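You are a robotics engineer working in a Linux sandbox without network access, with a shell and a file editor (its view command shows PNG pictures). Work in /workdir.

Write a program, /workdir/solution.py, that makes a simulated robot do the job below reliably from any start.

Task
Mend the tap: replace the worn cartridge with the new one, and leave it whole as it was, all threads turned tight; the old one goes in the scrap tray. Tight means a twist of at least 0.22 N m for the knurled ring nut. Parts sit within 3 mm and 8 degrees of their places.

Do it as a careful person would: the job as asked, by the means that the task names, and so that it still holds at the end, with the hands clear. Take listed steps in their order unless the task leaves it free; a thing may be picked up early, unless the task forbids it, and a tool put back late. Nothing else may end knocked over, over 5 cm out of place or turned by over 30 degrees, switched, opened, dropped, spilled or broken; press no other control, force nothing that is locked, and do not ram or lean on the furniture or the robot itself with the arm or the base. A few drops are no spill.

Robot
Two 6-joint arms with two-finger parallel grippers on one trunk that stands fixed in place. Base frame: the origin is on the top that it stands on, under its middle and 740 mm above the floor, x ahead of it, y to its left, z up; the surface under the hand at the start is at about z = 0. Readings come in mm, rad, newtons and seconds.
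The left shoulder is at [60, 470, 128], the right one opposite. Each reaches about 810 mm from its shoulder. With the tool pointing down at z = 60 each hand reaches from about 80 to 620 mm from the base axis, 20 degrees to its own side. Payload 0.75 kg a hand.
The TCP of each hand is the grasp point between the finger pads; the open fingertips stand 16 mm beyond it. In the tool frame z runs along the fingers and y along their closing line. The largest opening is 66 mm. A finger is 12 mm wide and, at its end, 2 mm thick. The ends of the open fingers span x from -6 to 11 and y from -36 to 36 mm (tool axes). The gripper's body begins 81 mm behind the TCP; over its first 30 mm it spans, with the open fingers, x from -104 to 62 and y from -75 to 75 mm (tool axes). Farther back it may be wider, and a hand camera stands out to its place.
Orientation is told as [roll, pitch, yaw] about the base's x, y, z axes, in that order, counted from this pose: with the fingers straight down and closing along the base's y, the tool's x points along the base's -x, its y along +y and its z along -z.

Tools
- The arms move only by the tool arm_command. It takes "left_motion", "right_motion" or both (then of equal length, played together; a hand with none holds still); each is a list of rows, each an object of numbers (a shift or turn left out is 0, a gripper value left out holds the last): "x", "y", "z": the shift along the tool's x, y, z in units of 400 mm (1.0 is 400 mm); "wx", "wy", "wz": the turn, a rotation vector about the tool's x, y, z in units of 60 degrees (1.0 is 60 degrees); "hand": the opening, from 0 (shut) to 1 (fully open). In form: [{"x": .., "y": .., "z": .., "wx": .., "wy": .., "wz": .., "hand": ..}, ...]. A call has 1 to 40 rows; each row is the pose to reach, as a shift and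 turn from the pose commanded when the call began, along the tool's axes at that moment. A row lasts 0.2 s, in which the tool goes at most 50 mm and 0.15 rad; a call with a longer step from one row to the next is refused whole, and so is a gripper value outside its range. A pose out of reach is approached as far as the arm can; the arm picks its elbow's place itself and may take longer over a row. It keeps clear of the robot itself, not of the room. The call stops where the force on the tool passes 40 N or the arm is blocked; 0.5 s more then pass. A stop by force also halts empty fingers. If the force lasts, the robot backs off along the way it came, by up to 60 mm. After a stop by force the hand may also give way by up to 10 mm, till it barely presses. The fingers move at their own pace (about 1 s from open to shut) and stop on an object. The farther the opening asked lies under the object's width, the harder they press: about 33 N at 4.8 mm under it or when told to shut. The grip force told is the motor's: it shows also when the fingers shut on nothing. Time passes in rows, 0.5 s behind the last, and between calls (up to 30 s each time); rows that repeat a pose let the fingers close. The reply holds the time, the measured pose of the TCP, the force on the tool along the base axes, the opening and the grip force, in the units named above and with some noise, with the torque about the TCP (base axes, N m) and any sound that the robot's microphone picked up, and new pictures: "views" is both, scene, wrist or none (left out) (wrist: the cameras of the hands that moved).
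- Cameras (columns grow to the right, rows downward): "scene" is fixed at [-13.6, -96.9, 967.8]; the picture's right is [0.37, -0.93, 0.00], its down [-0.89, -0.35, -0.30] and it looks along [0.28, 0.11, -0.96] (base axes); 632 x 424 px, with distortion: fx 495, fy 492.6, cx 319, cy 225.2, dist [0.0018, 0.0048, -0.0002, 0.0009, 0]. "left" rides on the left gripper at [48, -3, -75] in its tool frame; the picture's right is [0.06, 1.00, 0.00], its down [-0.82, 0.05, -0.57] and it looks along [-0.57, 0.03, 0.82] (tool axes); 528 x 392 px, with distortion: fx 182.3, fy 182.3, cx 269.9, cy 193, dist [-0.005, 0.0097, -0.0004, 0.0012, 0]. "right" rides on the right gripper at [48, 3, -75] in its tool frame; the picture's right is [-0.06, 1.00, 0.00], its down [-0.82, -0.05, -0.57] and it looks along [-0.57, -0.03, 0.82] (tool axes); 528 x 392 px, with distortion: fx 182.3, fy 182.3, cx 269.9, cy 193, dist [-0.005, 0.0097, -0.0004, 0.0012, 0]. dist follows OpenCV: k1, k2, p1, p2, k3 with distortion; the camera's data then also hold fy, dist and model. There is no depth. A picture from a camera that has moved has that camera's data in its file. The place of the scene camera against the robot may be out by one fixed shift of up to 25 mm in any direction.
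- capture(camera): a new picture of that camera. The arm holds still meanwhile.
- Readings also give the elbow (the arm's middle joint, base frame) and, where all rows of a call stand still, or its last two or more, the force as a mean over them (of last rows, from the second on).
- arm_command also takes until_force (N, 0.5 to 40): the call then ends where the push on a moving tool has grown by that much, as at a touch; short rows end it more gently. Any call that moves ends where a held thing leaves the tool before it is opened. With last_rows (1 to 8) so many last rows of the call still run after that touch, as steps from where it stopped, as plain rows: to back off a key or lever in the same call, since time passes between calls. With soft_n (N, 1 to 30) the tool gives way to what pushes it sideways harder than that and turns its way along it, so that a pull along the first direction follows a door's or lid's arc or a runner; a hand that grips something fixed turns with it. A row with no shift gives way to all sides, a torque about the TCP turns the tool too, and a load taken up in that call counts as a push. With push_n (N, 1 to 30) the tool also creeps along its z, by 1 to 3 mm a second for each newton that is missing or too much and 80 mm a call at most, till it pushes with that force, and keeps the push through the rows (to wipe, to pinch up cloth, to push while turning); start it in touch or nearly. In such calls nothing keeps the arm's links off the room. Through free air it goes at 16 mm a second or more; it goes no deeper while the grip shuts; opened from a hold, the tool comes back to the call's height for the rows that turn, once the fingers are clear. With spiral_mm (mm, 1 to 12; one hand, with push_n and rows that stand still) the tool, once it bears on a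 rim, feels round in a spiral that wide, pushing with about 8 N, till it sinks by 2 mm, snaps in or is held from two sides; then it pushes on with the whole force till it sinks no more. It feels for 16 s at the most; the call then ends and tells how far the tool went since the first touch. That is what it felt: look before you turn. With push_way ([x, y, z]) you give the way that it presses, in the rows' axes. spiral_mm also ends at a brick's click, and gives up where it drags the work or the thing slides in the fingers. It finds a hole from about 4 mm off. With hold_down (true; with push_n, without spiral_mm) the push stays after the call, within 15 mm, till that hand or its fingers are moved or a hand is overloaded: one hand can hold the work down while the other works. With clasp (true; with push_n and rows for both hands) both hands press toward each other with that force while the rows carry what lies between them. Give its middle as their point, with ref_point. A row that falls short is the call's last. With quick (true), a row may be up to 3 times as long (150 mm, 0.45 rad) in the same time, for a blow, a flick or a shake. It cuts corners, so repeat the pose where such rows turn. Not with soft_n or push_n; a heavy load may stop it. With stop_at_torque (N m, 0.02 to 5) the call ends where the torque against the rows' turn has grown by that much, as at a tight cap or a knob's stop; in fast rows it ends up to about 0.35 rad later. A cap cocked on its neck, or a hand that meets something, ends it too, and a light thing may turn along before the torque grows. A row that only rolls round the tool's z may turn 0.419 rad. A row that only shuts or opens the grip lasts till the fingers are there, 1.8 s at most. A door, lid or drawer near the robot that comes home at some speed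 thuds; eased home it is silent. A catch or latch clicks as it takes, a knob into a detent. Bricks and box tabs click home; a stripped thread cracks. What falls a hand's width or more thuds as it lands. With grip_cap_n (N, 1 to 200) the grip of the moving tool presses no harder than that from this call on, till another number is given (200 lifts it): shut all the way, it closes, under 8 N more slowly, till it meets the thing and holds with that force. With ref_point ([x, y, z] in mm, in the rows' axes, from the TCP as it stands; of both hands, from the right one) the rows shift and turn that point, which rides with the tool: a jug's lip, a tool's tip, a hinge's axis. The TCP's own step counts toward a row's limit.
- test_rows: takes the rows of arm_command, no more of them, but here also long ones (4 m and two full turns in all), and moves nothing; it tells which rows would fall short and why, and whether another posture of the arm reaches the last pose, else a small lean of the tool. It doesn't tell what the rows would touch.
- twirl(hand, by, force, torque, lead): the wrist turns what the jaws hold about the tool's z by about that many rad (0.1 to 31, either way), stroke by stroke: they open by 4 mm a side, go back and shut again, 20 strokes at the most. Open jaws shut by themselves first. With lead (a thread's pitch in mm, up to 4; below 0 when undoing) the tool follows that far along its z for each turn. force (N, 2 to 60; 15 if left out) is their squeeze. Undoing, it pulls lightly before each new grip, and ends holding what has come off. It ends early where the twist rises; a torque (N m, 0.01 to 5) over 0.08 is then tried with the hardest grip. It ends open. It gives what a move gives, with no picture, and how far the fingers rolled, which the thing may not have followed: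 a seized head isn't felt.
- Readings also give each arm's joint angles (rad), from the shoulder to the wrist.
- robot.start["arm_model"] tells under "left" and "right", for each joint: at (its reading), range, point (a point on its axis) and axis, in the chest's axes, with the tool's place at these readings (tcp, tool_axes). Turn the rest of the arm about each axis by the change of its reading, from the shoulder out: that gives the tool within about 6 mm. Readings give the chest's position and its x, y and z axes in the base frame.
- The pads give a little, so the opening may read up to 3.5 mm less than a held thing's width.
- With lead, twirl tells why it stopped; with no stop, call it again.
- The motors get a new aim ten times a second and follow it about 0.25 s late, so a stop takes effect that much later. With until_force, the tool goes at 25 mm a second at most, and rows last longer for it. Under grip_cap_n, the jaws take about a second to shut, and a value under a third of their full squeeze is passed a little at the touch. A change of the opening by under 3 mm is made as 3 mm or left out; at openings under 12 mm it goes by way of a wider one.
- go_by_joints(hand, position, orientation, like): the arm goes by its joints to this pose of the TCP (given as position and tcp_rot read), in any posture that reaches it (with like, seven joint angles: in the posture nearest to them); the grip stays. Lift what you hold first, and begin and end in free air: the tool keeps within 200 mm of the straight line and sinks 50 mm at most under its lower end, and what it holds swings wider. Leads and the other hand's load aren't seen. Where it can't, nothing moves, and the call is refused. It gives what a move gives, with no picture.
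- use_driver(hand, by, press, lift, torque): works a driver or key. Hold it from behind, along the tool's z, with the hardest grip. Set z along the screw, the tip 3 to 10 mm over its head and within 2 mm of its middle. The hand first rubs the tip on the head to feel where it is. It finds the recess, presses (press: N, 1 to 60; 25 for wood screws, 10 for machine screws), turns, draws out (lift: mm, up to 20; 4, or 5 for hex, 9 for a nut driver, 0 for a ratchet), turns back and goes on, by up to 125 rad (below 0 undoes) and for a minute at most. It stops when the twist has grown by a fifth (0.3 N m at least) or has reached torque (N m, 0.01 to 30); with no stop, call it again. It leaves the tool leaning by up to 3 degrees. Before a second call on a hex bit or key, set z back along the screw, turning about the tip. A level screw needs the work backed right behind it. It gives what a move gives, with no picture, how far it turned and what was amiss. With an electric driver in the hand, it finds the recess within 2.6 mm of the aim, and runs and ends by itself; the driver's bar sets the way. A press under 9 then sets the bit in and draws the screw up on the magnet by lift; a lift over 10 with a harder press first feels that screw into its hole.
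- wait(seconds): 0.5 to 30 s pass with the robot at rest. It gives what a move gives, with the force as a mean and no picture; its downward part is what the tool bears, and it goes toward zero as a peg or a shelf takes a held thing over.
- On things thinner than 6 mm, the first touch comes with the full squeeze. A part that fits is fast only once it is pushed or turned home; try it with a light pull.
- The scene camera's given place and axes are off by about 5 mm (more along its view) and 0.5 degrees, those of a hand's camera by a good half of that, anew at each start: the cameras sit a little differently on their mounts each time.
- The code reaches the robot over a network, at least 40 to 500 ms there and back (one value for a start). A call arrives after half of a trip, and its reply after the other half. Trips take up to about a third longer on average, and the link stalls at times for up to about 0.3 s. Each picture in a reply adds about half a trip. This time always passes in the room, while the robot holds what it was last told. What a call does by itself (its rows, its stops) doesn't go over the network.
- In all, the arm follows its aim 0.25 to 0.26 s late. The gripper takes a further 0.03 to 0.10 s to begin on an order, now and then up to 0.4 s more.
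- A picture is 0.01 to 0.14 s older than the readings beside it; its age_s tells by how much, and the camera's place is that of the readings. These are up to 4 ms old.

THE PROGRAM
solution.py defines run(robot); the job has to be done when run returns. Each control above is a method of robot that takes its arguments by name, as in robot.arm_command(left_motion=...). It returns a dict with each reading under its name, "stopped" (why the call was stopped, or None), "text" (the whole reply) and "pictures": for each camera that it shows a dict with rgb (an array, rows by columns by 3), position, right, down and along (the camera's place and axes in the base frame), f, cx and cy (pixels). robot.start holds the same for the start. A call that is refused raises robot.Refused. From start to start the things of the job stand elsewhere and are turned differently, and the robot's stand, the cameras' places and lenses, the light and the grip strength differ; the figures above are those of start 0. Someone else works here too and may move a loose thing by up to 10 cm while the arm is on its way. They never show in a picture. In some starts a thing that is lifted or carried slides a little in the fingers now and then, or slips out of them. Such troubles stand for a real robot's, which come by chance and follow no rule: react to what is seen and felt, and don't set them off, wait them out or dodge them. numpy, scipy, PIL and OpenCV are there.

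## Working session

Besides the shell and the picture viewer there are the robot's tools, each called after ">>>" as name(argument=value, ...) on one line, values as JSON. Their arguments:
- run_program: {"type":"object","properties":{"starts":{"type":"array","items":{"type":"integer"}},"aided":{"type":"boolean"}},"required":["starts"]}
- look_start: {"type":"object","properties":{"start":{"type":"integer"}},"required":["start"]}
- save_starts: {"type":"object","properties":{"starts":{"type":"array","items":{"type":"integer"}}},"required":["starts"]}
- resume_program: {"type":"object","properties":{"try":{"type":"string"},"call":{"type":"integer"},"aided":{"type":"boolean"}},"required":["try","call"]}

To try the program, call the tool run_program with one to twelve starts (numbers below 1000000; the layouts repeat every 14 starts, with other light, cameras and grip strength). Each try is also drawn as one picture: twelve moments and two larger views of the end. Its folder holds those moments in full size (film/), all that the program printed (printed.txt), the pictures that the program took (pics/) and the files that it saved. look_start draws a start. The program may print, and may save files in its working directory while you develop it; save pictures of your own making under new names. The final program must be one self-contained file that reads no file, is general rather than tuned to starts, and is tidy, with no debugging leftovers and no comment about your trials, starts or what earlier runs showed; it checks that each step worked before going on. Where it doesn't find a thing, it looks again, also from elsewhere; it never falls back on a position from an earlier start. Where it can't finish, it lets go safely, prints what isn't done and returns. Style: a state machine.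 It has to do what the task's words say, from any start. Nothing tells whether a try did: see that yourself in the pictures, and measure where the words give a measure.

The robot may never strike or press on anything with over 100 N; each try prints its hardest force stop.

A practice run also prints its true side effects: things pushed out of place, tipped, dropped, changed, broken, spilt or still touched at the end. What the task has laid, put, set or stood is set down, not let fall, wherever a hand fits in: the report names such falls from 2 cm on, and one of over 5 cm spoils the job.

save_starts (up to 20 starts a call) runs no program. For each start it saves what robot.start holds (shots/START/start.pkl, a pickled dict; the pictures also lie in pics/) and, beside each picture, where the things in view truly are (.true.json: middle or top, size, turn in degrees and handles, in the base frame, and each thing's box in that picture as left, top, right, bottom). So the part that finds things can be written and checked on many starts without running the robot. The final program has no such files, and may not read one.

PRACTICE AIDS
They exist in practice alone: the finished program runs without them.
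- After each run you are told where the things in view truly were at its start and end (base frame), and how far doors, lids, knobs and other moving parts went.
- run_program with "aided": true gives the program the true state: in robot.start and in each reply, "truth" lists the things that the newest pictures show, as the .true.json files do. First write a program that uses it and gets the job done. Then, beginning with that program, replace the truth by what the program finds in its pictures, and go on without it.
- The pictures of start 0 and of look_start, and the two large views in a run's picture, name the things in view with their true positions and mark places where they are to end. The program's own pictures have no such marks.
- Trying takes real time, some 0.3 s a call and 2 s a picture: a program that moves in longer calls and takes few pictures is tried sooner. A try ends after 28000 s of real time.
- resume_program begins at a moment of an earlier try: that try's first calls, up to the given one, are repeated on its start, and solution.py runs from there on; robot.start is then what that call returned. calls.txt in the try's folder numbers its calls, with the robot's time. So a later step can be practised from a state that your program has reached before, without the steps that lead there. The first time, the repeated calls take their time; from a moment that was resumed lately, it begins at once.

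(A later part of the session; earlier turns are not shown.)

```bash
cd /workdir; cat src/c_shapes.py src/d_sight.py
```

```text
# ---------------------------------------------------------------- the tap and its parts

def spots(radius, z, count):
    return ring(radius, z, count).points


class Shape:
    """A thing's edges, and the upright cylinders that fill it.  Its origin is the foot of its axis."""

    def __init__(self, edges, solids, matt=False):
        self.edges, self.solids, self.matt = edges, np.array(solids, float), matt

    def outline(self, eye):
        """The edges, with the sides of the cylinders if those stand out from the background."""
        edges = self.edges
        for _, _, radius, bottom, top in self.solids if self.matt else ():
            if norm(eye[:2]) > 1.3 * radius:
                for side in (-1, 1):
                    foot = radius * along(heading(eye) + side * np.arccos(radius / norm(eye[:2])))
                    edges = edges + line(foot + bottom * UP, foot + top * UP, int((top - bottom) / 3), span=(0.15, 0.85))
        return edges


class Part(Shape):
    """A loose part.  face are points of its upper side that show its colour, around are points just beside
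    it; seat is the height of its foot in the tap, and grip that of the TCP over its foot."""

    def __init__(self, name, shape, colour, face, around, seat, grip):
        super().__init__(shape.edges, shape.solids, shape.matt)
        self.name, self.colour, self.face, self.around = name, colour, face, around
        self.seat, self.grip = seat, grip
        self.radius, self.height = self.solids[0, 2], self.solids[:, 4].max()
        self.has_handle = bool(self.solids[:, 0].any())


class Plate(Shape):
    """The tap's foot plate with its two tabs.  The spout, which points along x, is among its solids."""

    def __init__(self):
        pieces = [line(np.r_[side * np.array(a), z], np.r_[side * np.array(b), z], count, GREENER, span=span)
                  for a, b, z, count, span in (((-60, 50), (60, 50), 8, 30, (0.04, 0.96)),
                                               ((60, 50), (60, 14), 8, 10, (0.08, 0.95)),
                                               ((60, -14), (60, -50), 8, 10, (0.05, 0.92)),
                                               ((63, 12), (82, 12), 4, 4, (0.1, 0.85)),
                                               ((82, 12), (82, -12), 4, 6, (0.15, 0.85)),
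                                               ((82, -12), (63, -12), 4, 4, (0.15, 0.9)))
                  for side in (-1, 1)]
        spout = [(x, 0, 13, 45, 78) for x in range(30, 110, 10)] + [(110, 0, 14, 35, 72)]
        super().__init__(sum(pieces[1:], pieces[0]), [(0, 0, 31, 9, 13)] + spout)

    def outline(self, eye):
        """Where a side of the plate faces the eye, its lower edge borders on the table."""
        edges = self.edges[:]
        edges.points = edges.points.copy()
        edges.points[((eye - edges.points) * np.cross(UP, edges.tangents)).sum(1) > 0, 2] = 0.3
        return edges


def handle_edges():
    corners = [(24, 9.1, 17), (84.5, 8.4, 22), (84.5, -8.4, 22), (24, -9.1, 17)]
    return line(*corners[:2], 20) + line(*corners[1:3], 6, span=(0.2, 0.8)) + line(*corners[2:], 20)


PLATE = Plate()
BODY = Shape(ring(27.65, 78) + ring(20.6, 96.5), [(0, 0, 28, 8, 78), (0, 0, 20.6, 78, 96.5)])
NECK_TOP = 96.5
CARTRIDGE = Shape(ring(17.0, 32.4) + ring(11.2, 41.9, 32) + ring(4.85, 61, 16) + ring(17.2, 0.3, 36),
                  [(0, 0, 17.5, 0, 32.4), (0, 0, 11.2, 32.4, 41.9), (0, 0, 5, 41.9, 61)], matt=True)


def tap_parts():
    """The worn and the new cartridge, the ring nut, the shroud and the lever."""
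    cartridge = dict(shape=CARTRIDGE, face=np.r_[spots(14, 32, 10), spots(8, 42, 6)], around=spots(27, 24, 16),
                     seat=78, grip=37)
    nut = Shape(ring(24.2, 28) + ring(12.5, 28, 24) + ring(24.75, 0), [(0, 0, 25, 0, 28)], matt=True)
    shroud = Shape(ring(27.9, 42) + ring(12.8, 42, 24), [(0, 0, 28.5, 0, 42)])
    lever = Shape(ring(17.95, 25) + ring(20.95, 21.8) + ring(20.9, 0) + handle_edges(),
                  [(0, 0, 21, 0, 22), (0, 0, 18, 22, 25)] + [(x, 0, 8.5, 10, 14 + x / 12) for x in range(28, 80, 8)])
    return (Part("worn cartridge", colour=BROWN, **cartridge),
            Part("new cartridge", colour=BLUE, **cartridge),
            Part("ring nut", nut, BRASS, spots(18.5, 28, 16), spots(33, 22, 16), seat=86, grip=19),
            Part("shroud", shroud, CHROME, np.r_[spots(17, 42, 8), spots(23, 42, 12)], spots(35, 42, 16), seat=78, grip=28),
            Part("lever", lever, CHROME, np.r_[spots(6, 25, 5), spots(14, 25, 11)], spots(27, 22, 16), seat=124, grip=19))


# ---------------------------------------------------------------- seeing things

def peaks(scores, count, apart):
    """The indices of the highest scores in an array, no two of them closer than so many cells."""
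    tops = np.argwhere(scores == ndimage.maximum_filter(scores, 2 * apart + 1, mode="nearest"))
    return [tuple(top) for top in tops[np.argsort(-scores[tuple(tops.T)])[:count]]]


class View:
    """A picture taken from a known place.  screens are the (shape, pose) of things that may hide others."""

    def __init__(self, picture, place, tool=None, gap=OPEN):
        self.picture, self.place, self.tool, self.gap = picture, place, tool, gap
        self.screens = []

    def pixels(self, points):
        return self.picture.project(carry(inverse(self.place), points))

    def shows(self, points, screens=()):
        """Which points are in the picture with nothing known in front of them."""
        flat = np.reshape(points, (-1, 3))
        pixels = self.pixels(flat)
        out = self.picture.holds(pixels) & ((flat - self.place[:3, 3]) @ self.place[:3, 2] > 10)
        if self.tool is not None:
            out &= ~behind_fingers(self.picture, inverse(self.tool) @ self.place, self.gap, pixels)
        for shape, frame in self.screens + list(screens):
            back = inverse(frame)
            out &= ~hidden(carry(back, flat), carry(back, self.place[:3, 3]), shape.solids)
        return out.reshape(np.shape(points)[:-1])

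    def colour(self, points, colour):
        return likeness(sample(self.picture.tones, self.pixels(points)), colour)

    def share(self, points, colour):
        """The share of the visible points, along the last axis, that have this colour; less if few are visible."""
        visible = self.shows(points)
        return (self.colour(points, colour) * visible).sum(-1) / np.maximum(visible.sum(-1), 0.6 * visible.shape[-1])

    def edges(self, pieces, frame):
        """The visible edges of a thing made of (shape, pose in the thing), each labelled with its piece's number."""
        placed, found = [(shape, frame @ at) for shape, at in pieces], []
        for number, (shape, at) in enumerate(pieces):
            edges = shape.outline(carry(inverse(frame @ at), self.place[:3, 3]))
            found.append(Edges(carry(at, edges.points), edges.tangents @ at[:3, :3].T, edges.change, number))
        edges = sum(found[1:], found[0])
        return edges[self.shows(carry(frame, edges.points), placed)]

    def fit(self, pieces, guess, pivot, spread, reaches=(3, 2, 1.5)):
        """Fits a thing that may be off its guessed pose by spread: mm along and degrees about the pivot's axes."""
        before, after = inverse(self.place) @ pivot, inverse(pivot) @ guess
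        fit = fit_edges(self.picture, lambda x: before @ nudge(x) @ after,
                        lambda frame: self.edges(pieces, self.place @ frame),
                        np.array(spread) * np.repeat([1, DEG], 3), reaches=reaches)
        fit.pose = self.place @ fit.frame
        return fit

    def best_of(self, pieces, guess, frames, half=1.0):
        """Of many poses near the guess, the one at which the thing's edges match best."""
        edges = self.edges(pieces, guess)
        if len(edges) < 8:
            return guess
        return frames[merits(self.picture, edges, inverse(self.place) @ np.asarray(frames), half).argmax()]


def alone(shape):
    return [(shape, np.eye(4))]


CELL = 3.0
TABLE_CELLS = grid(np.arange(-60, 700, CELL), np.arange(-600, 600, CELL), [0.0]).reshape(254, 400, 3)


def box_template(length, width, yaw, band):
    """Two kernels that average over a band just inside, and just outside, a rectangle's border."""
    offsets = steps(np.hypot(length, width) / 2 + band + CELL, CELL)
    x, y, _ = (grid(offsets, offsets, [0.0]) @ turn(yaw * UP)).T.reshape(3, len(offsets), -1)
    beyond = np.maximum(np.abs(x) - length / 2, np.abs(y) - width / 2)
    bands = (beyond < -1) & (beyond > -band), (beyond > 1) & (beyond < band)
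    return [np.float32(cells / cells.sum()) for cells in bands]


def find_boxes(view, length, width, z, colour, count):
    """The likeliest places of a coloured rectangle on the table, as (score, pose)."""
    points = TABLE_CELLS + z * UP
    visible = view.shows(points)
    inside, outside = (np.float32(np.where(visible, view.colour(points, each), 0.3)) for each in (colour, TABLE))
    yaws = np.arange(0, np.pi, 5 * DEG)
    scores = np.array([cv2.filter2D(inside, -1, inner) * cv2.filter2D(outside, -1, outer)
                       for inner, outer in (box_template(length, width, yaw, 11) for yaw in yaws)])
    best = scores.max(0)
    return [(float(best[cell]), upright(TABLE_CELLS[cell], yaws[scores.argmax(0)[cell]])) for cell in peaks(best, count, 15)]


def find_taps(view, count=3):
    """The likeliest poses of the tap, with x along its spout, as (score, pose)."""
    found = []
    spout = grid(np.arange(70, 106, 5.0), [-3.0, 3.0], [72.0])
    for score, frame in find_boxes(view, 120, 100, 8, SLATE, count):
        ways = [frame, frame @ upright((0, 0, 0), np.pi)]
        found.append((score, max(ways, key=lambda way: view.share(carry(way, spout), CHROME))))
    return found


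def find_standing(view, part, near, reach):
    """The fit of a part that stands upright within reach of a point, on that point's level; None if none is seen."""
    offsets = steps(reach, CELL)
    feet = (near + grid(offsets, offsets, [0.0])).reshape(len(offsets), -1, 1, 3)
    scores = view.share(feet + part.face, part.colour) * view.share(feet + part.around, TABLE)
    fits = []
    for cell in peaks(scores, 4, 5):
        if scores[cell] > 0.2:
            guess = upright(feet[cell][0])
            if part.has_handle:
                guess = max((guess @ upright((0, 0, 0), yaw) for yaw in np.arange(0, 2 * np.pi, 3 * DEG)),
                            key=lambda way: view.share(carry(way, grid(np.arange(30, 81, 10.0), [-6.0, 6.0], [20.0])), CHROME))
            guess = view.best_of(alone(part), guess, shifted(guess, grid(steps(5, 1), steps(5, 1), steps(6, 3))))
            fit = view.fit(alone(part), guess, upright(guess[:3, 3] + part.grip * UP), [3, 3, 3, 0.7, 0.7, 5])
            fit.score = fit.share() * view.share(carry(fit.pose, part.face), part.colour) * min(1, len(fit.edges) / 50)
            fits.append(fit)
    fit = max(fits, key=lambda each: each.score, default=None)
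    return fit if fit and fit.score > 0.4 else None


def find_held(view, part, guess):
    """The fit of the part between the fingers, which may have slid and swung from its guessed pose in the tool."""
    tries = [view.tool @ nudge(np.array([x, 0, z, 0, swing * DEG, 0])) @ guess
             for x, z, swing in grid(steps(9, 1), steps(12, 1.5), steps(18, 3))]
    expected = view.tool @ guess
    fits = [view.fit(alone(part), start, view.tool, [3, 0.7, 3, 0.7, 5, 5])
            for start in (expected, view.best_of(alone(part), expected, tries))]
    return max(fits, key=lambda fit: fit.share())


def tap_pieces(stack):
    """The tap with the parts that are on it, for fitting.  Piece 0 is the plate."""
    return [(PLATE, np.eye(4)), (BODY, np.eye(4))] + [(part, upright(part.seat * UP)) for part in stack]


def fit_tap_afresh(view, stack):
    """The fit of the tap in a hand camera's picture, wherever it stands; None if it isn't clearly there."""
    pieces = tap_pieces(stack)
    for _, box in find_boxes(view, 120, 100, 8, SLATE, 3):
        fits = []
        for quarter in range(4):
            guess = box @ upright((0, 0, 0), quarter * np.pi / 2)
            guess = view.fit(pieces[:1], guess, guess, [8, 8, 15, 2, 2, 6], (8, 5, 3, 2)).pose
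            leans = [guess @ nudge(np.r_[0, 0, 0, lean, 0]) for lean in grid(steps(7, 0.5), steps(7, 0.5)) * DEG]
            guess = view.best_of(pieces[2:], guess, leans)
            fits.append(view.fit(pieces, guess, guess, [4, 4, 8, 2, 2, 2], (4, 3, 2, 1.5)))
        fit = max(fits, key=lambda each: each.good.sum() * each.share())
        if fit.share(0) > 0.7 and fit.count(0) > 45 and fit.share(len(pieces) - 1) > 0.5:
            return fit
    return None
```

```bash
cd /workdir; cat src/e_arm.py src/f_bench.py
```

```text
# ---------------------------------------------------------------- the arms

JOINTS = [0, 1, 3, 4, 5, 6]
PLAY = np.array([3.0, 11.0, 7.0, 3.0, 3.0, 3.0]) * 1e-3
ROLL_RANGE = 2.85


class Trouble(Exception):
    """A step did not work."""


class Slipped(Trouble):
    """The part has left the fingers."""


class Chain:
    """The kinematics of one arm."""

    def __init__(self, start, side):
        model = start["arm_model"][side]
        chest = pose(start["chest position"], np.array(start["chest axes"]).T)
        u, _, vt = np.linalg.svd(np.array(model["tool_axes"]).T)
        self.rest = chest @ pose(model["tcp"], u @ vt)
        self.at = np.array(model["at"], float)[JOINTS]
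        self.limits = np.array(model["range"], float)[JOINTS]
        self.points = carry(chest, np.array(model["point"])[JOINTS])
        self.axes = np.array(model["axis"])[JOINTS] @ chest[:3, :3].T
        self.axes /= np.linalg.norm(self.axes, axis=1)[:, None]
        self.shoulder, elbow, wrist = self.points[[1, 2, 4]]
        self.span = norm(elbow - self.shoulder) + norm(wrist - elbow)
        self.hand_length = norm(self.rest[:3, 3] - wrist)

    def forward(self, joints):
        """The tool's pose and the Jacobian."""
        frame, points, axes = np.eye(4), [], []
        for point, axis, angle in zip(self.points, self.axes, joints - self.at):
            points.append(carry(frame, point))
            axes.append(frame[:3, :3] @ axis)
            rotation = turn(axis * angle)
            frame = frame @ pose(point - rotation @ point, rotation)
        tool, axes = frame @ self.rest, np.array(axes)
        return tool, np.vstack([np.cross(axes, tool[:3, 3] - np.array(points)).T, axes.T])

    def solve(self, goal):
        """The joint angles for a pose with the fingers pointing more or less down; None if there are none."""
        joints = self.at.copy()
        joints[0] += wrap(self.bearing(goal) - self.bearing(self.rest)) * self.axes[0, 2]
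        for _ in range(30):
            tool, jacobian = self.forward(joints)
            twist = turn_of(tool[:3, :3].T @ goal[:3, :3])[2]
            if abs(twist) > 0.5:
                joints[5] += twist * (jacobian[3:, 5] @ tool[:3, 2])
                continue
            change = np.linalg.lstsq(jacobian, gap_between(tool, goal), rcond=None)[0]
            joints += change / max(1, np.abs(change).max() / 0.3)
            if np.abs(change).max() < 1e-5:
                joints[5] = wrap(joints[5])
                return joints
        return None

    def bearing(self, tool):
        return heading(tool[:3, 3] - self.shoulder)

    def roll_of(self, tool):
        return wrap(yaw_of_hand(tool) - self.bearing(tool))

    def distance(self, point):
        return norm((point - self.shoulder)[:2])

    def ceiling(self, point):
        """The greatest height of the TCP over a point with the fingers down and the elbow still bent."""
        return self.shoulder[2] - self.hand_length + np.sqrt(max((self.span - 12) ** 2 - self.distance(point) ** 2, 0))

    def reaches(self, point, height):
        return self.distance(point) > 200 and self.ceiling(point) > height

    def path(self, start, goal, pace):
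        """Poses along a straight move that turns the way round that the wrist allows."""
        shift, roll = goal[:3, 3] - start[:3, 3], self.roll_of(goal) - self.roll_of(start)

        def spin(t):
            return wrap(self.bearing(pose(start[:3, 3] + t * shift)) - self.bearing(start)) + t * roll

        lean = turn_of(turn(-spin(1) * UP) @ goal[:3, :3] @ start[:3, :3].T)
        rate = np.abs(np.diff([spin(t) for t in np.linspace(0, 1, 21)])).max() * 20 + norm(lean)
        count = int(np.ceil(max(norm(shift) / pace, rate / 0.14, 0.01)))
        return [pose(start[:3, 3] + t * shift, turn(spin(t) * UP) @ turn(t * lean) @ start[:3, :3])
                for t in np.cumsum([0, 0.5] + [1] * (count - 1) + [0.5]) / count]


class Link:
    """The robot's controls and its newest readings."""

    def __init__(self, robot):
        self.robot = robot
        self.readings = dict(robot.start)

    def call(self, control, **arguments):
        reply = getattr(self.robot, control)(**arguments)
        self.readings.update(reply)
        return reply


class Arm:
    """One arm.  Its poses are true ones, as far as its errors have been measured."""

    def __init__(self, link, side):
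        self.link, self.side = link, side
        self.chain = Chain(link.robot.start, side)
        self.offsets, self.camera_tilt, self.slack = np.zeros(6), np.zeros(2), np.zeros(6)
        self.part, self.grasp = None, None
        picture = Picture(link.robot.start["pictures"][side])
        self.stated_mount = inverse(self.reading) @ picture.place
        self.mount = fit_mount(picture, self.stated_mount, self.gap)

    def value(self, name):
        return np.array(self.link.readings[f"{self.side}_{name}"], float)

    @property
    def joints(self):
        return self.value("joint angles")[JOINTS]

    @property
    def gap(self):
        return float(self.value("finger_gap"))

    @property
    def reading(self):
        rotation = Rotation.from_euler("xyz", self.value("tcp_rot")).as_matrix() @ FINGERS_DOWN
        return pose(self.value("position"), rotation)

    @property
    def tool(self):
        return self.reading @ self.error(self.joints, self.offsets)

    @property
    def load(self):
        """The pose of the part in the hand."""
        return self.tool @ self.grasp

    def error(self, joints, offsets):
        """The tool's true pose in the frame that is read."""
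        return inverse(self.chain.forward(joints)[0]) @ self.chain.forward(joints + offsets)[0]

    def camera(self, tilt):
        """The camera's pose on the hand."""
        return nudge(np.r_[0, 0, 0, tilt, 0]) @ (self.stated_mount if self.mount is None else self.mount)

    def send(self, shifts, opening=None, **options):
        """Plays rows given as shifts and turns along the tool's axes; tells whether a stop that was asked for came."""
        rows = [dict(zip(("x", "y", "z", "wx", "wy", "wz"), map(float, np.r_[x[:3] / 400, x[3:] / (60 * DEG)])))
                for x in np.asarray(shifts, float)]
        if opening is not None:
            rows[0]["hand"] = float(np.clip(opening / OPEN, 0, 1))
        stopped = self.link.call("arm_command", **{f"{self.side}_motion": rows}, **options)["stopped"]
        if self.part and self.gap < 2 * self.part.radius - 12:
            raise Slipped(f"the {self.part.name} slipped out of the fingers")
        if stopped and not {"until_force", "stop_at_torque", "push_n"} & set(options):
            raise Trouble(f"the {self.side} arm was stopped: {stopped}")
        return bool(stopped)

    def follow(self, path):
        """Moves along a list of poses, of which the first stands for the present one."""
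        before = self.joints
        while len(path) > 1:
            shifts = [gap_between(np.eye(4), inverse(path[0]) @ frame) for frame in path[1:19]]
            self.send(shifts)
            path = path[len(shifts):]
        self.slack = np.clip(self.slack + self.joints - before, -PLAY, PLAY)

    def go(self, *goals, pace=40.0):
        """Moves in straight lines through some poses."""
        path = [self.reading]
        for goal in goals:
            joints = self.chain.solve(goal)
            error = self.error(self.joints if joints is None else joints, self.offsets)
            path += self.chain.path(path[-1], goal @ inverse(error), pace)[1:]
        self.follow(path)

    def step(self, change, pace=10.0, **options):
        """Makes a small shift and turn, allowing for the play that friction gives the joints."""
        before, tool, jacobian = self.reading, self.tool, self.chain.forward(self.joints)[1]
        wanted = np.linalg.solve(self.chain.forward(self.joints + self.offsets)[1], change)
        asked = wanted + np.clip(np.abs(wanted) / 1.5e-3, 0, 1) * (np.sign(wanted) * PLAY - self.slack)
        x = (jacobian @ asked).reshape(2, 3) @ before[:3, :3]
        count = int(np.ceil(max(norm(x[0]) / pace, norm(x[1]) / 0.1, 0.01)))
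        stopped = self.send([x.ravel() * (k + 1) / count for k in range(count)], **options)
        done = np.linalg.solve(jacobian, gap_between(before, self.reading))
        self.slack = np.clip(self.slack + asked - done, -PLAY, PLAY)
        return stopped

    def settle(self, goal, side=1.0, height=1.5, lean=0.7, tries=6, point=(0, 0, 0)):
        """Steps to a pose till a point of the hand is within so many mm of its place, and the lean within so many
        degrees; tells how many times too far it is at the end."""
        for attempt in range(tries + 1):
            miss, turned = carry(goal, point) - carry(self.tool, point), gap_between(self.tool, goal)[3:] / DEG
            worst = max(norm(miss[:2]) / side, abs(miss[2]) / height, norm(turned[:2]) / lean, abs(turned[2]) / 1.5)
            if worst < 1 or attempt == tries:
                return worst
            self.step(gap_between(self.tool, goal))

    def shift(self, way, pace=10.0, **options):
        return self.step(np.r_[way, 0, 0, 0], pace, **options)

    def roll(self, angle, pace=0.4, **options):
        """Turns about the tool's z: a positive angle is clockwise from above."""
        count = int(np.clip(np.ceil(abs(angle) / pace), 1, 40))
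        angle = np.clip(angle, -count * pace, count * pace)
        return self.send([(0, 0, 0, 0, 0, angle * (k + 1) / count) for k in range(count)], **options)

    def press(self, force, way, rows=5, **options):
        """Pushes along a way in the base frame with a force, giving way sideways."""
        self.send([np.zeros(6)] * rows, push_n=force, push_way=[float(v) for v in way @ self.tool[:3, :3]], **options)

    def open(self, gap=OPEN):
        self.part = None
        self.send([np.zeros(6)], gap)

    def close_on(self, part, frame):
        """Grips a part that is at a known pose."""
        self.send([np.zeros(6)], 0)
        if not -5 < self.gap - 2 * part.radius < 1.5:
            raise Trouble(f"the fingers did not close on the {part.name}")
        self.part, self.grasp = part, inverse(self.tool) @ frame
        self.grasp[1, 3] = 0

    def look(self):
        """A view through the hand's camera, taken at rest."""
        self.send([np.zeros(6)], views="wrist")
        picture = Picture(self.link.readings["pictures"][self.side])
        if self.mount is None and self.gap > OPEN - 2:
            self.mount = fit_mount(picture, self.stated_mount, self.gap)
        view = View(picture, self.tool @ self.camera(self.camera_tilt), self.tool, self.gap)
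        view.arm, view.joints, view.reading = self, self.joints, self.reading
        if self.part:
            fit = find_held(view, self.part, self.grasp)
            if fit.share() > 0.45:
                self.grasp = inverse(view.tool) @ fit.pose
            view.screens.append((self.part, self.load))
        return view


def calibrate(arms, tap, sightings):
    """Fits the arms' joint offsets and camera tilts, and the tap's place, to (view, fit) sightings of the tap."""

    def tap_at(x):
        return upright(tap[:3, 3] * [1, 1, 0] + np.r_[x[0], x[1], 0], heading(tap[:3, 0]) + x[2] * DEG)

    def misses(x):
        errors = dict(zip(arms, x[3:].reshape(-1, 8) * DEG))
        out = [x[3:] / np.tile([1, 1, 1, 2.5, 1.5, 3, 0.5, 0.5], len(arms))]
        for view, fit in sightings:
            arm = view.arm
            seen = view.reading @ arm.error(view.joints, errors[arm][:6]) @ arm.camera(errors[arm][6:]) @ fit.frame
            miss = gap_between(seen @ pose(120 * UP), tap_at(x) @ pose(120 * UP))
            out.append(miss / np.repeat([1.0, 0.25 * DEG], 3) / max(1, norm(fit.frame[:3, 3]) / 280) ** 2)
        return np.concatenate(out)

    x = least_squares(misses, np.zeros(3 + 8 * len(arms)), loss="soft_l1", f_scale=2.0).x
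    for arm, errors in zip(arms, x[3:].reshape(-1, 8) * DEG):
        arm.offsets, arm.camera_tilt = errors[:6], errors[6:]
    return tap_at(x)


# ---------------------------------------------------------------- the bench

def hand_points(gap):
    """Points on the outside of the fingers and the gripper's body, in the tool frame."""
    points = [(x, y, -81) for x in (-104, -60, -20, 20, 62) for y in (-75, -38, 0, 38, 75)] + [(62, 0, -65), (35, 0, -65)]
    for up in (0, 12, 25, 40, 60, 80):
        for side in (-1, 1):
            points += [(x, side * y, 16 - up) for x in (-6 - 0.15 * up, 11 + 0.25 * up)
                       for y in (gap / 2, gap / 2 + 3 + 0.4 * up)]
    return np.array(points, float)


def shell_points(part):
    """Points on the lower rims of a part's cylinders."""
    return np.concatenate([spots(radius, bottom, 8) + (x, y, 0) for x, y, radius, bottom, _ in part.solids])


def posts_of(shape, frame):
    """Upright posts (x, y, radius, top) that cover a shape."""
    tops = carry(frame, shape.solids[:, [0, 1, 4]])
    return np.c_[tops[:, :2], shape.solids[:, 2], tops[:, 2]]


def clearance(points, posts):
    """The least distance between some points and some posts; over all but the leading axes of the points."""
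    beside = np.linalg.norm(points[..., None, :2] - posts[:, :2], axis=-1) - posts[:, 2]
    return np.maximum(beside, points[..., None, 2] - posts[:, 3]).min((-1, -2))


TRAY = Shape(None, [(x, y, 14, 0, 30) for x in np.linspace(-55, 55, 7) for y in np.linspace(-45, 45, 6)
                    if abs(x) > 50 or abs(y) > 40])
FOOT = Shape(None, [(x, y, 25, 0, 8) for x in (-60, -38, 0, 38, 60) for y in (-28, 0, 28) if abs(x) < 50 or y == 0])


class Bench:
    """What is known of the things on the table."""

    def __init__(self, arms):
        self.worn, self.new, self.nut, self.shroud, self.lever = tap_parts()
        self.stack = [self.worn, self.nut, self.shroud, self.lever]
        self.tap, self.tray, self.loose, self.views = None, None, {}, []
        self.fixtures = [(0, 0, 55, 50), (-10, 0, 30, 900)] + [(*arm.chain.shoulder[:2], 120, 140) for arm in arms]

    def seat(self, part, rise=0.0):
        return self.tap @ pose((part.seat + rise) * UP)

    def top(self):
        return max([NECK_TOP] + [part.seat + part.height for part in self.stack])

    def things(self, but=None):
        """The (shape, pose) of all that stands on the table."""
        things = [(shape, self.tap @ at) for shape, at in tap_pieces(self.stack) + alone(FOOT)] if self.tap is not None else []
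        things += list(self.loose.items()) + ([(TRAY, self.tray)] if self.tray is not None else [])
        return [(shape, frame) for shape, frame in things if shape is not but]

    def posts(self, but=None):
        return np.vstack([self.fixtures] + [posts_of(*thing) for thing in self.things(but)])

    def bare(self, points):
        """Which points have been seen as bare table."""
        return np.any([view.shows(points) & (view.colour(points, TABLE) > 0.4) for view in self.views], 0)

    def route(self, arm, goal, but=None):
        """Poses that take the hand, and what it holds, up over the things in between and down to a goal."""
        start, posts, points = arm.tool, self.posts(but), hand_points(arm.gap)
        if arm.part:
            points = np.r_[points, carry(arm.grasp, shell_points(arm.part))]
        best, most = None, -np.inf
        for height in np.arange(min(start[2, 3], goal[2, 3]), 330, 12):
            stops = []
            for t in (0, 0.33, 0.67, 1):
                stop = arm.chain.path(start, goal, 50)
                stop = stop[round(t * (len(stop) - 1))].copy()
                stop[2, 3] = max(stop[2, 3], min(height, arm.chain.ceiling(stop[:3, 3])))
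                stops.append(stop)
            room = min(clearance(carry(frame, points), posts)
                       for a, b in zip(stops, stops[1:]) for frame in arm.chain.path(a, b, 15))
            if room > most + 1:
                best, most = stops, room
            if room > 22:
                break
        if most < 3:
            raise Trouble("there is no free way for the hand")
        return [stop for stop, before in zip(best + [goal], [start] + best) if norm(gap_between(before, stop) * [1, 1, 1, 50, 50, 50]) > 1]

    def free_yaw(self, arm, point, wanted, but=None, allowed=None):
        """The yaw of an open hand with its TCP at a point that leaves the most room, and that room."""
        yaws = heading(point - arm.chain.shoulder) + np.linspace(-ROLL_RANGE, ROLL_RANGE, 41) * 0.93
        yaws = [yaw for yaw in yaws if allowed is None or allowed(yaw)]
        posts, points = self.posts(but), hand_points(OPEN)
        rooms = np.array([clearance(carry(hand_down(point, yaw), points), posts) for yaw in yaws])
        best = np.argmax(np.minimum(rooms, 25) - 2 * np.abs(wrap(np.array(yaws) - wanted)))
        return yaws[best], rooms[best]

    def free_spots(self, part, arms, near):
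        """Bare places where a part can stand and each of these arms can take it, the best first."""
        found = []
        cells = grid(np.arange(40, 520, 15.0), np.arange(-500, 501, 15.0), [0.0])
        radius = 95 if part.has_handle else part.radius
        area = np.concatenate([spots(r, 0, 12) for r in (15, 35, 55)])
        rooms = clearance(cells[:, None], self.posts(part))
        for cell, room in zip(cells, rooms):
            if room > 45 and all(arm.chain.reaches(cell, part.grip + 100) for arm in arms):
                found.append((norm(cell - near) - 2.5 * min(room, 85), cell))
        cells = np.array([cell for _, cell in sorted(found, key=lambda each: each[0])]).reshape(-1, 3)
        return cells[self.bare(cells[:, None] + area).all(1)]
```

```bash
cd /workdir; cat src/g_job.py; cat replay.py t6.py dev.py mont.py
```

```text
# ---------------------------------------------------------------- the job

STROKE = 2 * 2.7
TWIST = 0.42
FIRM_PUSH = 28


def level_with(frame, onto):
    """A pose at the origin of onto and with its z, turned as little as can be from that of frame."""
    return pose(onto[:3, 3], turn(np.cross(frame[:3, 2], onto[:3, 2])) @ frame[:3, :3])


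def hand_on(frame, height, yaw, ahead=0.0):
    """The tool pose with the fingers down the axis of a thing at frame, and the TCP that high over its foot."""
    return frame @ hand_down(height * UP, yaw - heading(frame[:3, 0])) @ pose((-ahead, 0, 0))


class Job:
    """The state machine.  Each state is a method that returns the next one."""

    def __init__(self, robot):
        self.link = Link(robot)
        self.arms = [Arm(self.link, side) for side in ("left", "right")]
        self.bench = Bench(self.arms)
        self.arm = self.main = None
        self.part = None
        self.lever_turn = 0.0
        self.scrapped = self.tight = False

    def run(self):
        state = self.survey
        while state:
            print(f"{self.link.readings['t']:6.1f} s  {state.__name__} {self.part.name if self.part else ''}")
            state = state()

    # ------------------------------------------------------------ moving and looking

    def travel(self, goal, but=None):
        self.arm.go(*self.bench.route(self.arm, goal, but), pace=30 if self.arm.part else 45)

    def stand_aside(self, arm):
        side = np.sign(arm.chain.shoulder[1])
        goal = hand_down((220, 330 * side, 300), -side * np.pi / 2)
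        if norm(gap_between(arm.tool, goal)[:3]) > 30:
            arm.go(*(self.bench.route(arm, goal) if self.bench.tap is not None else [goal]))

    def use(self, arm):
        if self.arm not in (None, arm):
            self.stand_aside(self.arm)
        self.arm = arm

    def scene_view(self):
        picture = Picture(self.link.call("capture", camera="scene")["pictures"]["scene"])
        return View(picture, picture.place)

    def within_roll(self, point, yaw, limit=ROLL_RANGE - 0.15):
        """The yaw nearest to the one given that the wrist allows at a point."""
        bearing = heading(point - self.arm.chain.shoulder)
        return bearing + np.clip(wrap(yaw - bearing), -limit, limit)

    def tap_yaw(self):
        """From behind the spout the camera sees the most of the tap."""
        return self.within_roll(self.bench.tap[:3, 3], heading(self.bench.tap[:3, 0]))

    def sight_tap(self, view, stack):
        """Corrects the tap's pose by a view from close by."""
        view.screens += [thing for thing in self.bench.loose.items()]
        view.screens += [(part, self.bench.seat(part)) for part in self.bench.stack if part not in stack]
        fit = view.fit(tap_pieces(stack), self.bench.tap, view.tool, [1, 1, 1, 0.25, 0.25, 0.6])
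        view.screens = view.screens[:1 if view.arm.part else 0]
        if fit.share(0) > 0.6 and fit.count(0) > 20:
            self.bench.tap = fit.pose
        return fit

    def fit_on_tap(self, view, part):
        """The fit of the topmost part, which may sit higher than its seat."""
        seat = self.bench.seat(part) @ upright((0, 0, 0), self.lever_turn * part.has_handle)
        guess = view.best_of(alone(part), seat, shifted(seat, np.arange(-2, 16, 1.0)[:, None] * UP))
        fit = view.fit(alone(part), guess, guess, [0.4, 0.4, 3, 0.5, 0.5, 8])
        fit.rise = float(carry(inverse(seat), fit.pose[:3, 3])[2])
        return fit

    def view_tap(self, yaw=None):
        """Looks at the tap from above; gives the fit of its topmost part."""
        bench = self.bench
        self.use(self.main)
        self.travel(hand_on(bench.tap, bench.top() + 36, self.tap_yaw() if yaw is None else yaw))
        view = self.arm.look()
        self.sight_tap(view, bench.stack[:-1])
        top = self.fit_on_tap(view, bench.stack[-1])
        if top.share() > 0.5 and abs(top.rise) < 2:
            self.sight_tap(view, bench.stack)
            top = self.fit_on_tap(view, bench.stack[-1])
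        return top

    def take_hold(self, part, frame, yaw, ahead):
        """Lowers the open hand round a part and grips it."""
        arm, goal = self.arm, hand_on(frame, part.grip, yaw, ahead)
        arm.go(moved(goal, np.r_[0, 0, 9, 0, 0, 0]), pace=20)
        arm.settle(goal, side=0.8 if part is self.bench.nut else 1.3)
        arm.close_on(part, frame)

    def slide_to(self, height):
        """Moves the part in the hand along the tap's axis till its foot is at a height."""
        arm, tap = self.arm, self.bench.tap
        for _ in range(20):
            now = carry(inverse(tap), arm.load[:3, 3])[2]
            if abs(now - height) < 3:
                return
            goal = level_with(arm.load, tap @ pose((now + np.clip(height - now, -10, 10)) * UP))
            arm.step(gap_between(arm.tool, goal @ inverse(arm.grasp)), pace=4)
        raise Trouble(f"the {arm.part.name} does not slide along the tap")

    def let_go(self):
        """Opens the fingers and draws the hand up off the part."""
        arm, part = self.arm, self.arm.part
        arm.open(min(OPEN, 2 * part.radius + 16))
        arm.go(moved(arm.tool, np.r_[0, 0, part.height - part.grip + 30, 0, 0, 0]), pace=20)
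        arm.open()

    def set_down(self, frame):
        """Lowers the part in the hand till it stands at a pose."""
        arm = self.arm
        goal = frame @ inverse(arm.grasp)
        arm.go(moved(goal, np.r_[0, 0, 22, 0, 0, 0]), pace=20)
        arm.settle(moved(goal, np.r_[0, 0, 9, 0, 0, 0]), side=4, height=3, lean=1.2, tries=2)
        for _ in range(3):
            touched = arm.shift(-(arm.load[2, 3] - frame[2, 3] + 9) * UP, pace=3, until_force=5)
            if arm.load[2, 3] - frame[2, 3] < 3.5:
                break
        else:
            raise Trouble(f"the {arm.part.name} met something before it was down")
        self.bench.loose[arm.part] = level_with(arm.load, upright(np.r_[arm.load[:2, 3], frame[2, 3]]))
        self.let_go()

    # ------------------------------------------------------------ states

    def survey(self):
        """Finds the tap, and measures the errors of both arms on it."""
        bench = self.bench
        for arm in self.arms:
            self.stand_aside(arm)
        scene, wrists = self.scene_view(), [arm.look() for arm in self.arms]
        leads = [fit.pose for fit in (fit_tap_afresh(view, bench.stack) for view in wrists) if fit]
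        leads += [frame for _, frame in find_boxes(scene, 120, 100, 8, SLATE, 4)]
        for lead in leads:
            foot = lead[:3, 3] * [1, 1, 0]
            arm = min(self.arms, key=lambda each: each.chain.distance(foot))
            if not arm.chain.reaches(foot, 230) or norm(foot) < 100:
                continue
            self.use(arm)
            across = min((heading(lead[:3, 0]) + side * np.pi / 2 for side in (-1, 1)),
                         key=lambda yaw: abs(arm.chain.roll_of(hand_down(foot, yaw))))
            arm.go(hand_down(foot + min(260, arm.chain.ceiling(foot)) * UP, across))
            view = arm.look()
            fit = fit_tap_afresh(view, bench.stack)
            if fit:
                break
        else:
            raise Trouble("the tap is not found")
        self.main, sightings = arm, [(view, fit)]
        bench.tap = calibrate(self.arms, fit.pose, sightings)
        bearing = heading(foot - arm.chain.shoulder)
        toward = np.sign(wrap(self.tap_yaw() - bearing))
        for yaw in (bearing - toward * 1.8, self.tap_yaw() - toward * 1.6, self.tap_yaw()):
            arm.go(hand_on(bench.tap, 215, yaw))
            view = arm.look()
            fit = view.fit(tap_pieces(bench.stack), bench.tap, view.tool, [3, 3, 3, 1, 1, 1.5], (5, 3, 2, 1.5))
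            if fit.share(0) > 0.7 and fit.share() > 0.6:
                sightings.append((view, fit))
                bench.tap = calibrate(self.arms, bench.tap, sightings)
        for view in wrists:
            fit = fit_tap_afresh(view, bench.stack)
            if fit and norm(gap_between(fit.pose, bench.tap) * [1, 1, 1, 100, 100, 100]) < 80:
                sightings.append((view, fit))
        bench.tap = calibrate(self.arms, bench.tap, sightings)
        for view in wrists:
            view.tool = view.reading @ view.arm.error(view.joints, view.arm.offsets)
            view.place = view.tool @ view.arm.camera(view.arm.camera_tilt)
        frames = shifted(bench.tap, grid(steps(42, 2), steps(42, 2), [0.0]))
        seen = scene.best_of(tap_pieces(bench.stack), bench.tap, frames, 1.5)
        scene.place = pose(bench.tap[:3, 3] - seen[:3, 3]) @ scene.place
        bench.views = [scene] + wrists
        fits = [fit for fit in (find_standing(view, bench.new, np.array([280, 0, 0.0]), 400) for view in bench.views) if fit]
        bench.loose[bench.new] = upright(max(fits, key=lambda fit: fit.score).pose[:3, 3] * [1, 1, 0])
        bench.tray = max((box for view in bench.views for box in find_boxes(view, 130, 110, 24, RED, 1)), key=lambda box: box[0])[1]
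        return self.choose

    def choose(self):
        """Picks the next part to deal with."""
        bench = self.bench
        if bench.worn in bench.stack:
            self.part = bench.stack[-1]
            return self.unscrew if self.part is bench.nut else self.take_off
        if not self.scrapped:
            self.part = bench.worn
            return self.fetch
        if bench.nut in bench.stack and not self.tight:
            self.part = bench.nut
            return self.tighten
        self.part = next((part for part in (bench.new, bench.nut, bench.shroud, bench.lever) if part not in bench.stack), None)
        return self.fetch if self.part else self.finish

    def deliver(self):
        """Decides where the part in the hand goes."""
        bench = self.bench
        if self.part is bench.worn:
            return self.scrap if self.arm.chain.reaches(bench.tray[:3, 3], 140) else self.park
        return self.put_on if self.arm is self.main and bench.worn not in bench.stack else self.park

    def take_off(self):
        """Pulls the topmost part off the tap."""
        bench, part = self.bench, self.part
        fit = self.view_tap()
        if part.has_handle:
            self.lever_turn = wrap(heading(fit.pose[:3, 0]) - heading(bench.tap[:3, 0]))
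        self.take_hold(part, fit.pose, self.tap_yaw(), 1.5)
        return self.lift_off

    def lift_off(self):
        bench = self.bench
        bench.stack.pop()
        self.slide_to(bench.top() + 12)
        return self.deliver

    def unscrew(self):
        """Turns the ring nut off stroke by stroke, with a light pull after each."""
        bench, arm, nut = self.bench, self.main, self.bench.nut
        fit = self.view_tap()
        frame = level_with(fit.pose, bench.seat(nut, fit.rise))
        bearing = heading(frame[:3, 3] - arm.chain.shoulder)
        self.travel(hand_on(bench.tap, bench.top() + 30, bearing - STROKE / 2))
        self.take_hold(nut, frame, bearing - STROKE / 2, 0)
        for _ in range(12):
            arm.roll(-STROKE)
            low = arm.tool[2, 3]
            arm.shift(6 * bench.tap[:3, 2], pace=3)
            if arm.tool[2, 3] - low > 3.5:
                return self.lift_off
            arm.shift((low - arm.tool[2, 3] - 2) * UP, pace=3)
            frame = frame @ pose(1.2 * UP)
            arm.open()
            arm.roll(arm.chain.roll_of(arm.tool) + STROKE / 2)
            arm.settle(hand_on(frame, nut.grip, bearing - STROKE / 2), side=0.8)
            arm.close_on(nut, frame)
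        raise Trouble("the ring nut does not come off")

    def park(self):
        """Stands the part in the hand on a bare spot; a cartridge goes where the other arm reaches it too."""
        bench, arm, part = self.bench, self.arm, self.part
        arms = self.arms if part in (bench.worn, bench.new) else [arm]
        for spot in bench.free_spots(part, arms, bench.tap[:3, 3])[:60]:
            yaws = [bench.free_yaw(each, spot + part.grip * UP, yaw_of_hand(arm.tool)) for each in arms]
            if min(room for _, room in yaws) < 18:
                continue
            frame = level_with(turn_about(arm.load, yaws[arms.index(arm)][0] - yaw_of_hand(arm.tool)), upright(spot))
            if clearance(carry(frame, shell_points(part)), bench.posts()) > 25:
                break
        else:
            raise Trouble(f"there is no room for the {part.name}")
        self.travel(pose(60 * UP) @ frame @ inverse(arm.grasp))
        arm.look()
        self.set_down(frame)
        return self.choose

    def fetch(self):
        """Picks a part up from the table."""
        bench, part = self.bench, self.part
        for height in (110, 50, 50, 50, 50):
            frame = bench.loose[part]
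            foot = frame[:3, 3]
            goal = bench.tray if part is bench.worn else bench.tap
            able = [arm for arm in self.arms if arm.chain.reaches(foot, part.grip + 100)]
            self.use(min(able, key=lambda arm: arm.chain.distance(goal[:3, 3])))
            arm, allowed, wanted = self.arm, None, yaw_of_hand(self.arm.tool)
            if part.has_handle:
                wanted = heading(frame[:3, 0]) + wrap(self.tap_yaw() - heading(bench.tap[:3, 0]) - self.lever_turn)
                allowed = lambda yaw: abs(wrap(yaw - wanted)) < 0.3
            yaw, room = bench.free_yaw(arm, foot + part.grip * UP, wanted, part, allowed)
            self.travel(hand_down(foot + min(part.grip + height, arm.chain.ceiling(foot)) * UP, yaw))
            fit = find_standing(arm.look(), part, foot, 130)
            if fit is None:
                raise Trouble(f"the {part.name} is not where it was")
            bench.loose[part] = level_with(fit.pose, upright(fit.pose[:3, 3] * [1, 1, 0]))
            if height < 60 and norm(fit.pose[:2, 3] - foot[:2]) < 8:
                break
        self.take_hold(part, level_with(fit.pose, upright(fit.pose[:3, 3])), yaw, 0 if part is bench.nut else 1.5)
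        del bench.loose[part]
        arm.go(moved(arm.tool, np.r_[0, 0, 25, 0, 0, 0]), pace=12)
        return self.deliver

    def scrap(self):
        """Stands the worn cartridge in the tray."""
        bench, arm = self.bench, self.arm
        middle = bench.tray[:3, 3] * [1, 1, 0]
        yaw, _ = bench.free_yaw(arm, middle + 41 * UP, yaw_of_hand(arm.tool))
        self.travel(hand_down(middle + 35 * along(yaw) + min(200, arm.chain.ceiling(middle + 35 * along(yaw))) * UP, yaw))
        score, bench.tray = find_boxes(arm.look(), 130, 110, 28, RED, 1)[0]
        middle = bench.tray[:3, 3] * [1, 1, 0]
        frame = level_with(arm.load, upright(middle + 4 * UP))
        self.travel(pose(50 * UP) @ frame @ inverse(arm.grasp))
        self.set_down(frame)
        self.scrapped = True
        return self.choose

    def put_on(self):
        """Puts the part in the hand on the tap and pushes it home."""
        bench, arm, part = self.bench, self.arm, self.part
        entry = {bench.new: NECK_TOP, bench.nut: NECK_TOP, bench.shroud: 114, bench.lever: 140}[part]
        bearing = heading(bench.tap[:3, 3] - arm.chain.shoulder)

        def hand_for(height, yaw):
            onto = bench.tap @ upright(height * UP, self.lever_turn)
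            if not part.has_handle:
                onto = level_with(turn_about(arm.load, yaw - yaw_of_hand(arm.tool)), onto)
            return onto @ inverse(arm.grasp)

        yaw = self.tap_yaw()
        self.travel(hand_for(bench.top() + 28, yaw))
        self.sight_tap(arm.look(), bench.stack)
        if part is bench.nut:
            yaw = bearing + STROKE / 2
            arm.go(hand_for(bench.top() + 20, yaw))
        arm.settle(hand_for(bench.top() + 10, yaw), side=1.5, height=4, point=arm.grasp[:3, 3])
        self.slide_to(entry + 8)
        self.sight_tap(arm.look(), bench.stack)
        arm.settle(hand_for(entry + 3, yaw), side=0.5, height=2, lean=0.6, tries=8, point=arm.grasp[:3, 3])
        down = -bench.tap[:3, 2]
        arm.press(8, down, rows=15)
        if part is bench.nut:
            arm.roll(STROKE, push_n=6)
        elif part is not bench.shroud:
            arm.press(FIRM_PUSH, down, rows=15)
        self.let_go()
        bench.stack.append(part)
        fit = self.view_tap()
        return self.choose

    def tighten(self):
        """Turns the ring nut on stroke by stroke till it is tight."""
        bench, arm, nut = self.bench, self.main, self.bench.nut
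        fit = self.view_tap()
        frame = level_with(fit.pose, bench.seat(nut, fit.rise))
        bearing = heading(frame[:3, 3] - arm.chain.shoulder)
        self.travel(hand_on(bench.tap, bench.top() + 30, bearing + STROKE / 2))
        self.take_hold(nut, frame, bearing + STROKE / 2, 0)
        for _ in range(12):
            if arm.roll(STROKE, pace=0.135, stop_at_torque=0.25):
                break
            frame = frame @ pose(-1.2 * UP)
            arm.open()
            arm.roll(arm.chain.roll_of(arm.tool) - STROKE / 2)
            arm.settle(hand_on(frame, nut.grip, bearing + STROKE / 2), side=0.8)
            arm.close_on(nut, frame)
        arm.send([np.zeros(6)] * 4)
        self.let_go()
        self.view_tap()
        self.tight = True
        return self.choose

    def finish(self):
        self.stand_aside(self.arm)


def turn_about(frame, yaw):
    return moved(frame, np.r_[0, 0, 0, yaw * UP])


def run(robot):
    Job(robot).run()
import pickle,sys,glob,os
import numpy as np
class End(BaseException): pass
class Fake:
    class Refused(Exception): pass
    def __init__(s,d):
        s.log,s.fits=pickle.load(open(d+'/log.pkl','rb'));s.start=s.log[0][2];s.i=0
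    def __getattr__(s,name):
        def f(**k):
            s.i+=1
            if s.i>=len(s.log): raise End()
            n,k0,rep=s.log[s.i]
            if n!=name: raise End()
            if isinstance(rep,str): raise s.Refused(rep)
            return rep
        return f
def load(d,src=None):
    "replays run d through its own program (or src); returns globals, job"
    G={'__name__':'x'};code=open(src or d+'/solution.py').read().split('# ==== dev tail')[0];exec(compile(code,'sol','exec'),G)
    r=Fake(d);job=G['Job'](r)
    try: job.run()
    except End: print('replay ended at call',r.i)
    except Exception as e:
        import traceback;traceback.print_exc();G['tb']=sys.exc_info()[2]
    return G,job,r
def frames(G):
    tb=G['tb'];out=[]
    while tb: out.append(tb.tb_frame.f_locals);tb=tb.tb_next
    return out
from replay import *
np.set_printoptions(precision=1,suppress=True,linewidth=200)
G,job,r=load('runs/014_start0');L=frames(G)[-1]
print(L['goal'],L['most']);
for a in L['stops']: print(a[:3,3],G['yaw_of_hand'](a),[ (round(G['clearance'](G['carry'](a,L['points']),p[None]),0)) for p in L['posts'][:4]])
import pickle,glob,sys,json
for f in sorted(glob.glob('/workdir/src/*.py')): exec(compile(open(f).read(),f,'exec'))
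from lib import rpy2R
from mont import mont
np.set_printoptions(precision=2,suppress=True,linewidth=200)
def overlay(P,items,crop=(130,0,410,280),s=3):
    x0,y0,x1,y1=crop
    im=cv2.resize(P.rgb[y0:y1,x0:x1],None,fx=s,fy=s,interpolation=cv2.INTER_CUBIC).clip(0,255).astype(np.uint8)
    for it in items:
        if it is None: continue
        e,fr,good=(it.edges,it.frame,it.good) if hasattr(it,'edges') else (it[0],it[1],None)
        if not len(e): continue
        uv=P.project(carry(fr,e.points))
        for k,(u,v) in enumerate(uv):
            c=(255,255,0) if good is None else ((0,255,255) if good[k] else (255,0,0))
            cv2.circle(im,(int(((u-x0+.5)*s-.5)*16),int(((v-y0+.5)*s-.5)*16)),14,c,-1,cv2.LINE_AA,4)
    return im
def tool_of(e,h): return pose(e[h+'_position'],rpy2R(e[h+'_tcp_rot']))
import sys,glob
from PIL import Image,ImageDraw
def mont(files,out,cols=3,scale=1.0,crop=None):
    ims=[]
    for f in files:
        im=Image.open(f).convert('RGB') if isinstance(f,str) else Image.fromarray(f)
        if crop: im=im.crop(crop)
        im=im.resize((int(im.width*scale),int(im.height*scale)),Image.LANCZOS)
        if isinstance(f,str): ImageDraw.Draw(im).text((2,2),f.split('/')[-1],fill=(255,255,0))
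        ims.append(im)
    w=max(i.width for i in ims);h=max(i.height for i in ims)
    cols=min(cols,len(ims))
    W=Image.new('RGB',(w*cols,h*((len(ims)+cols-1)//cols)))
    for j,im in enumerate(ims): W.paste(im,((j%cols)*w,(j//cols)*h))
    W.save(out)
if __name__=='__main__':
    cols=int(sys.argv[1]);scale=float(sys.argv[2]);crop=None if sys.argv[3]=='-' else tuple(map(int,sys.argv[3].split(',')))
    mont(sys.argv[4:],'/workdir/v/a.png',cols,scale,crop)
```

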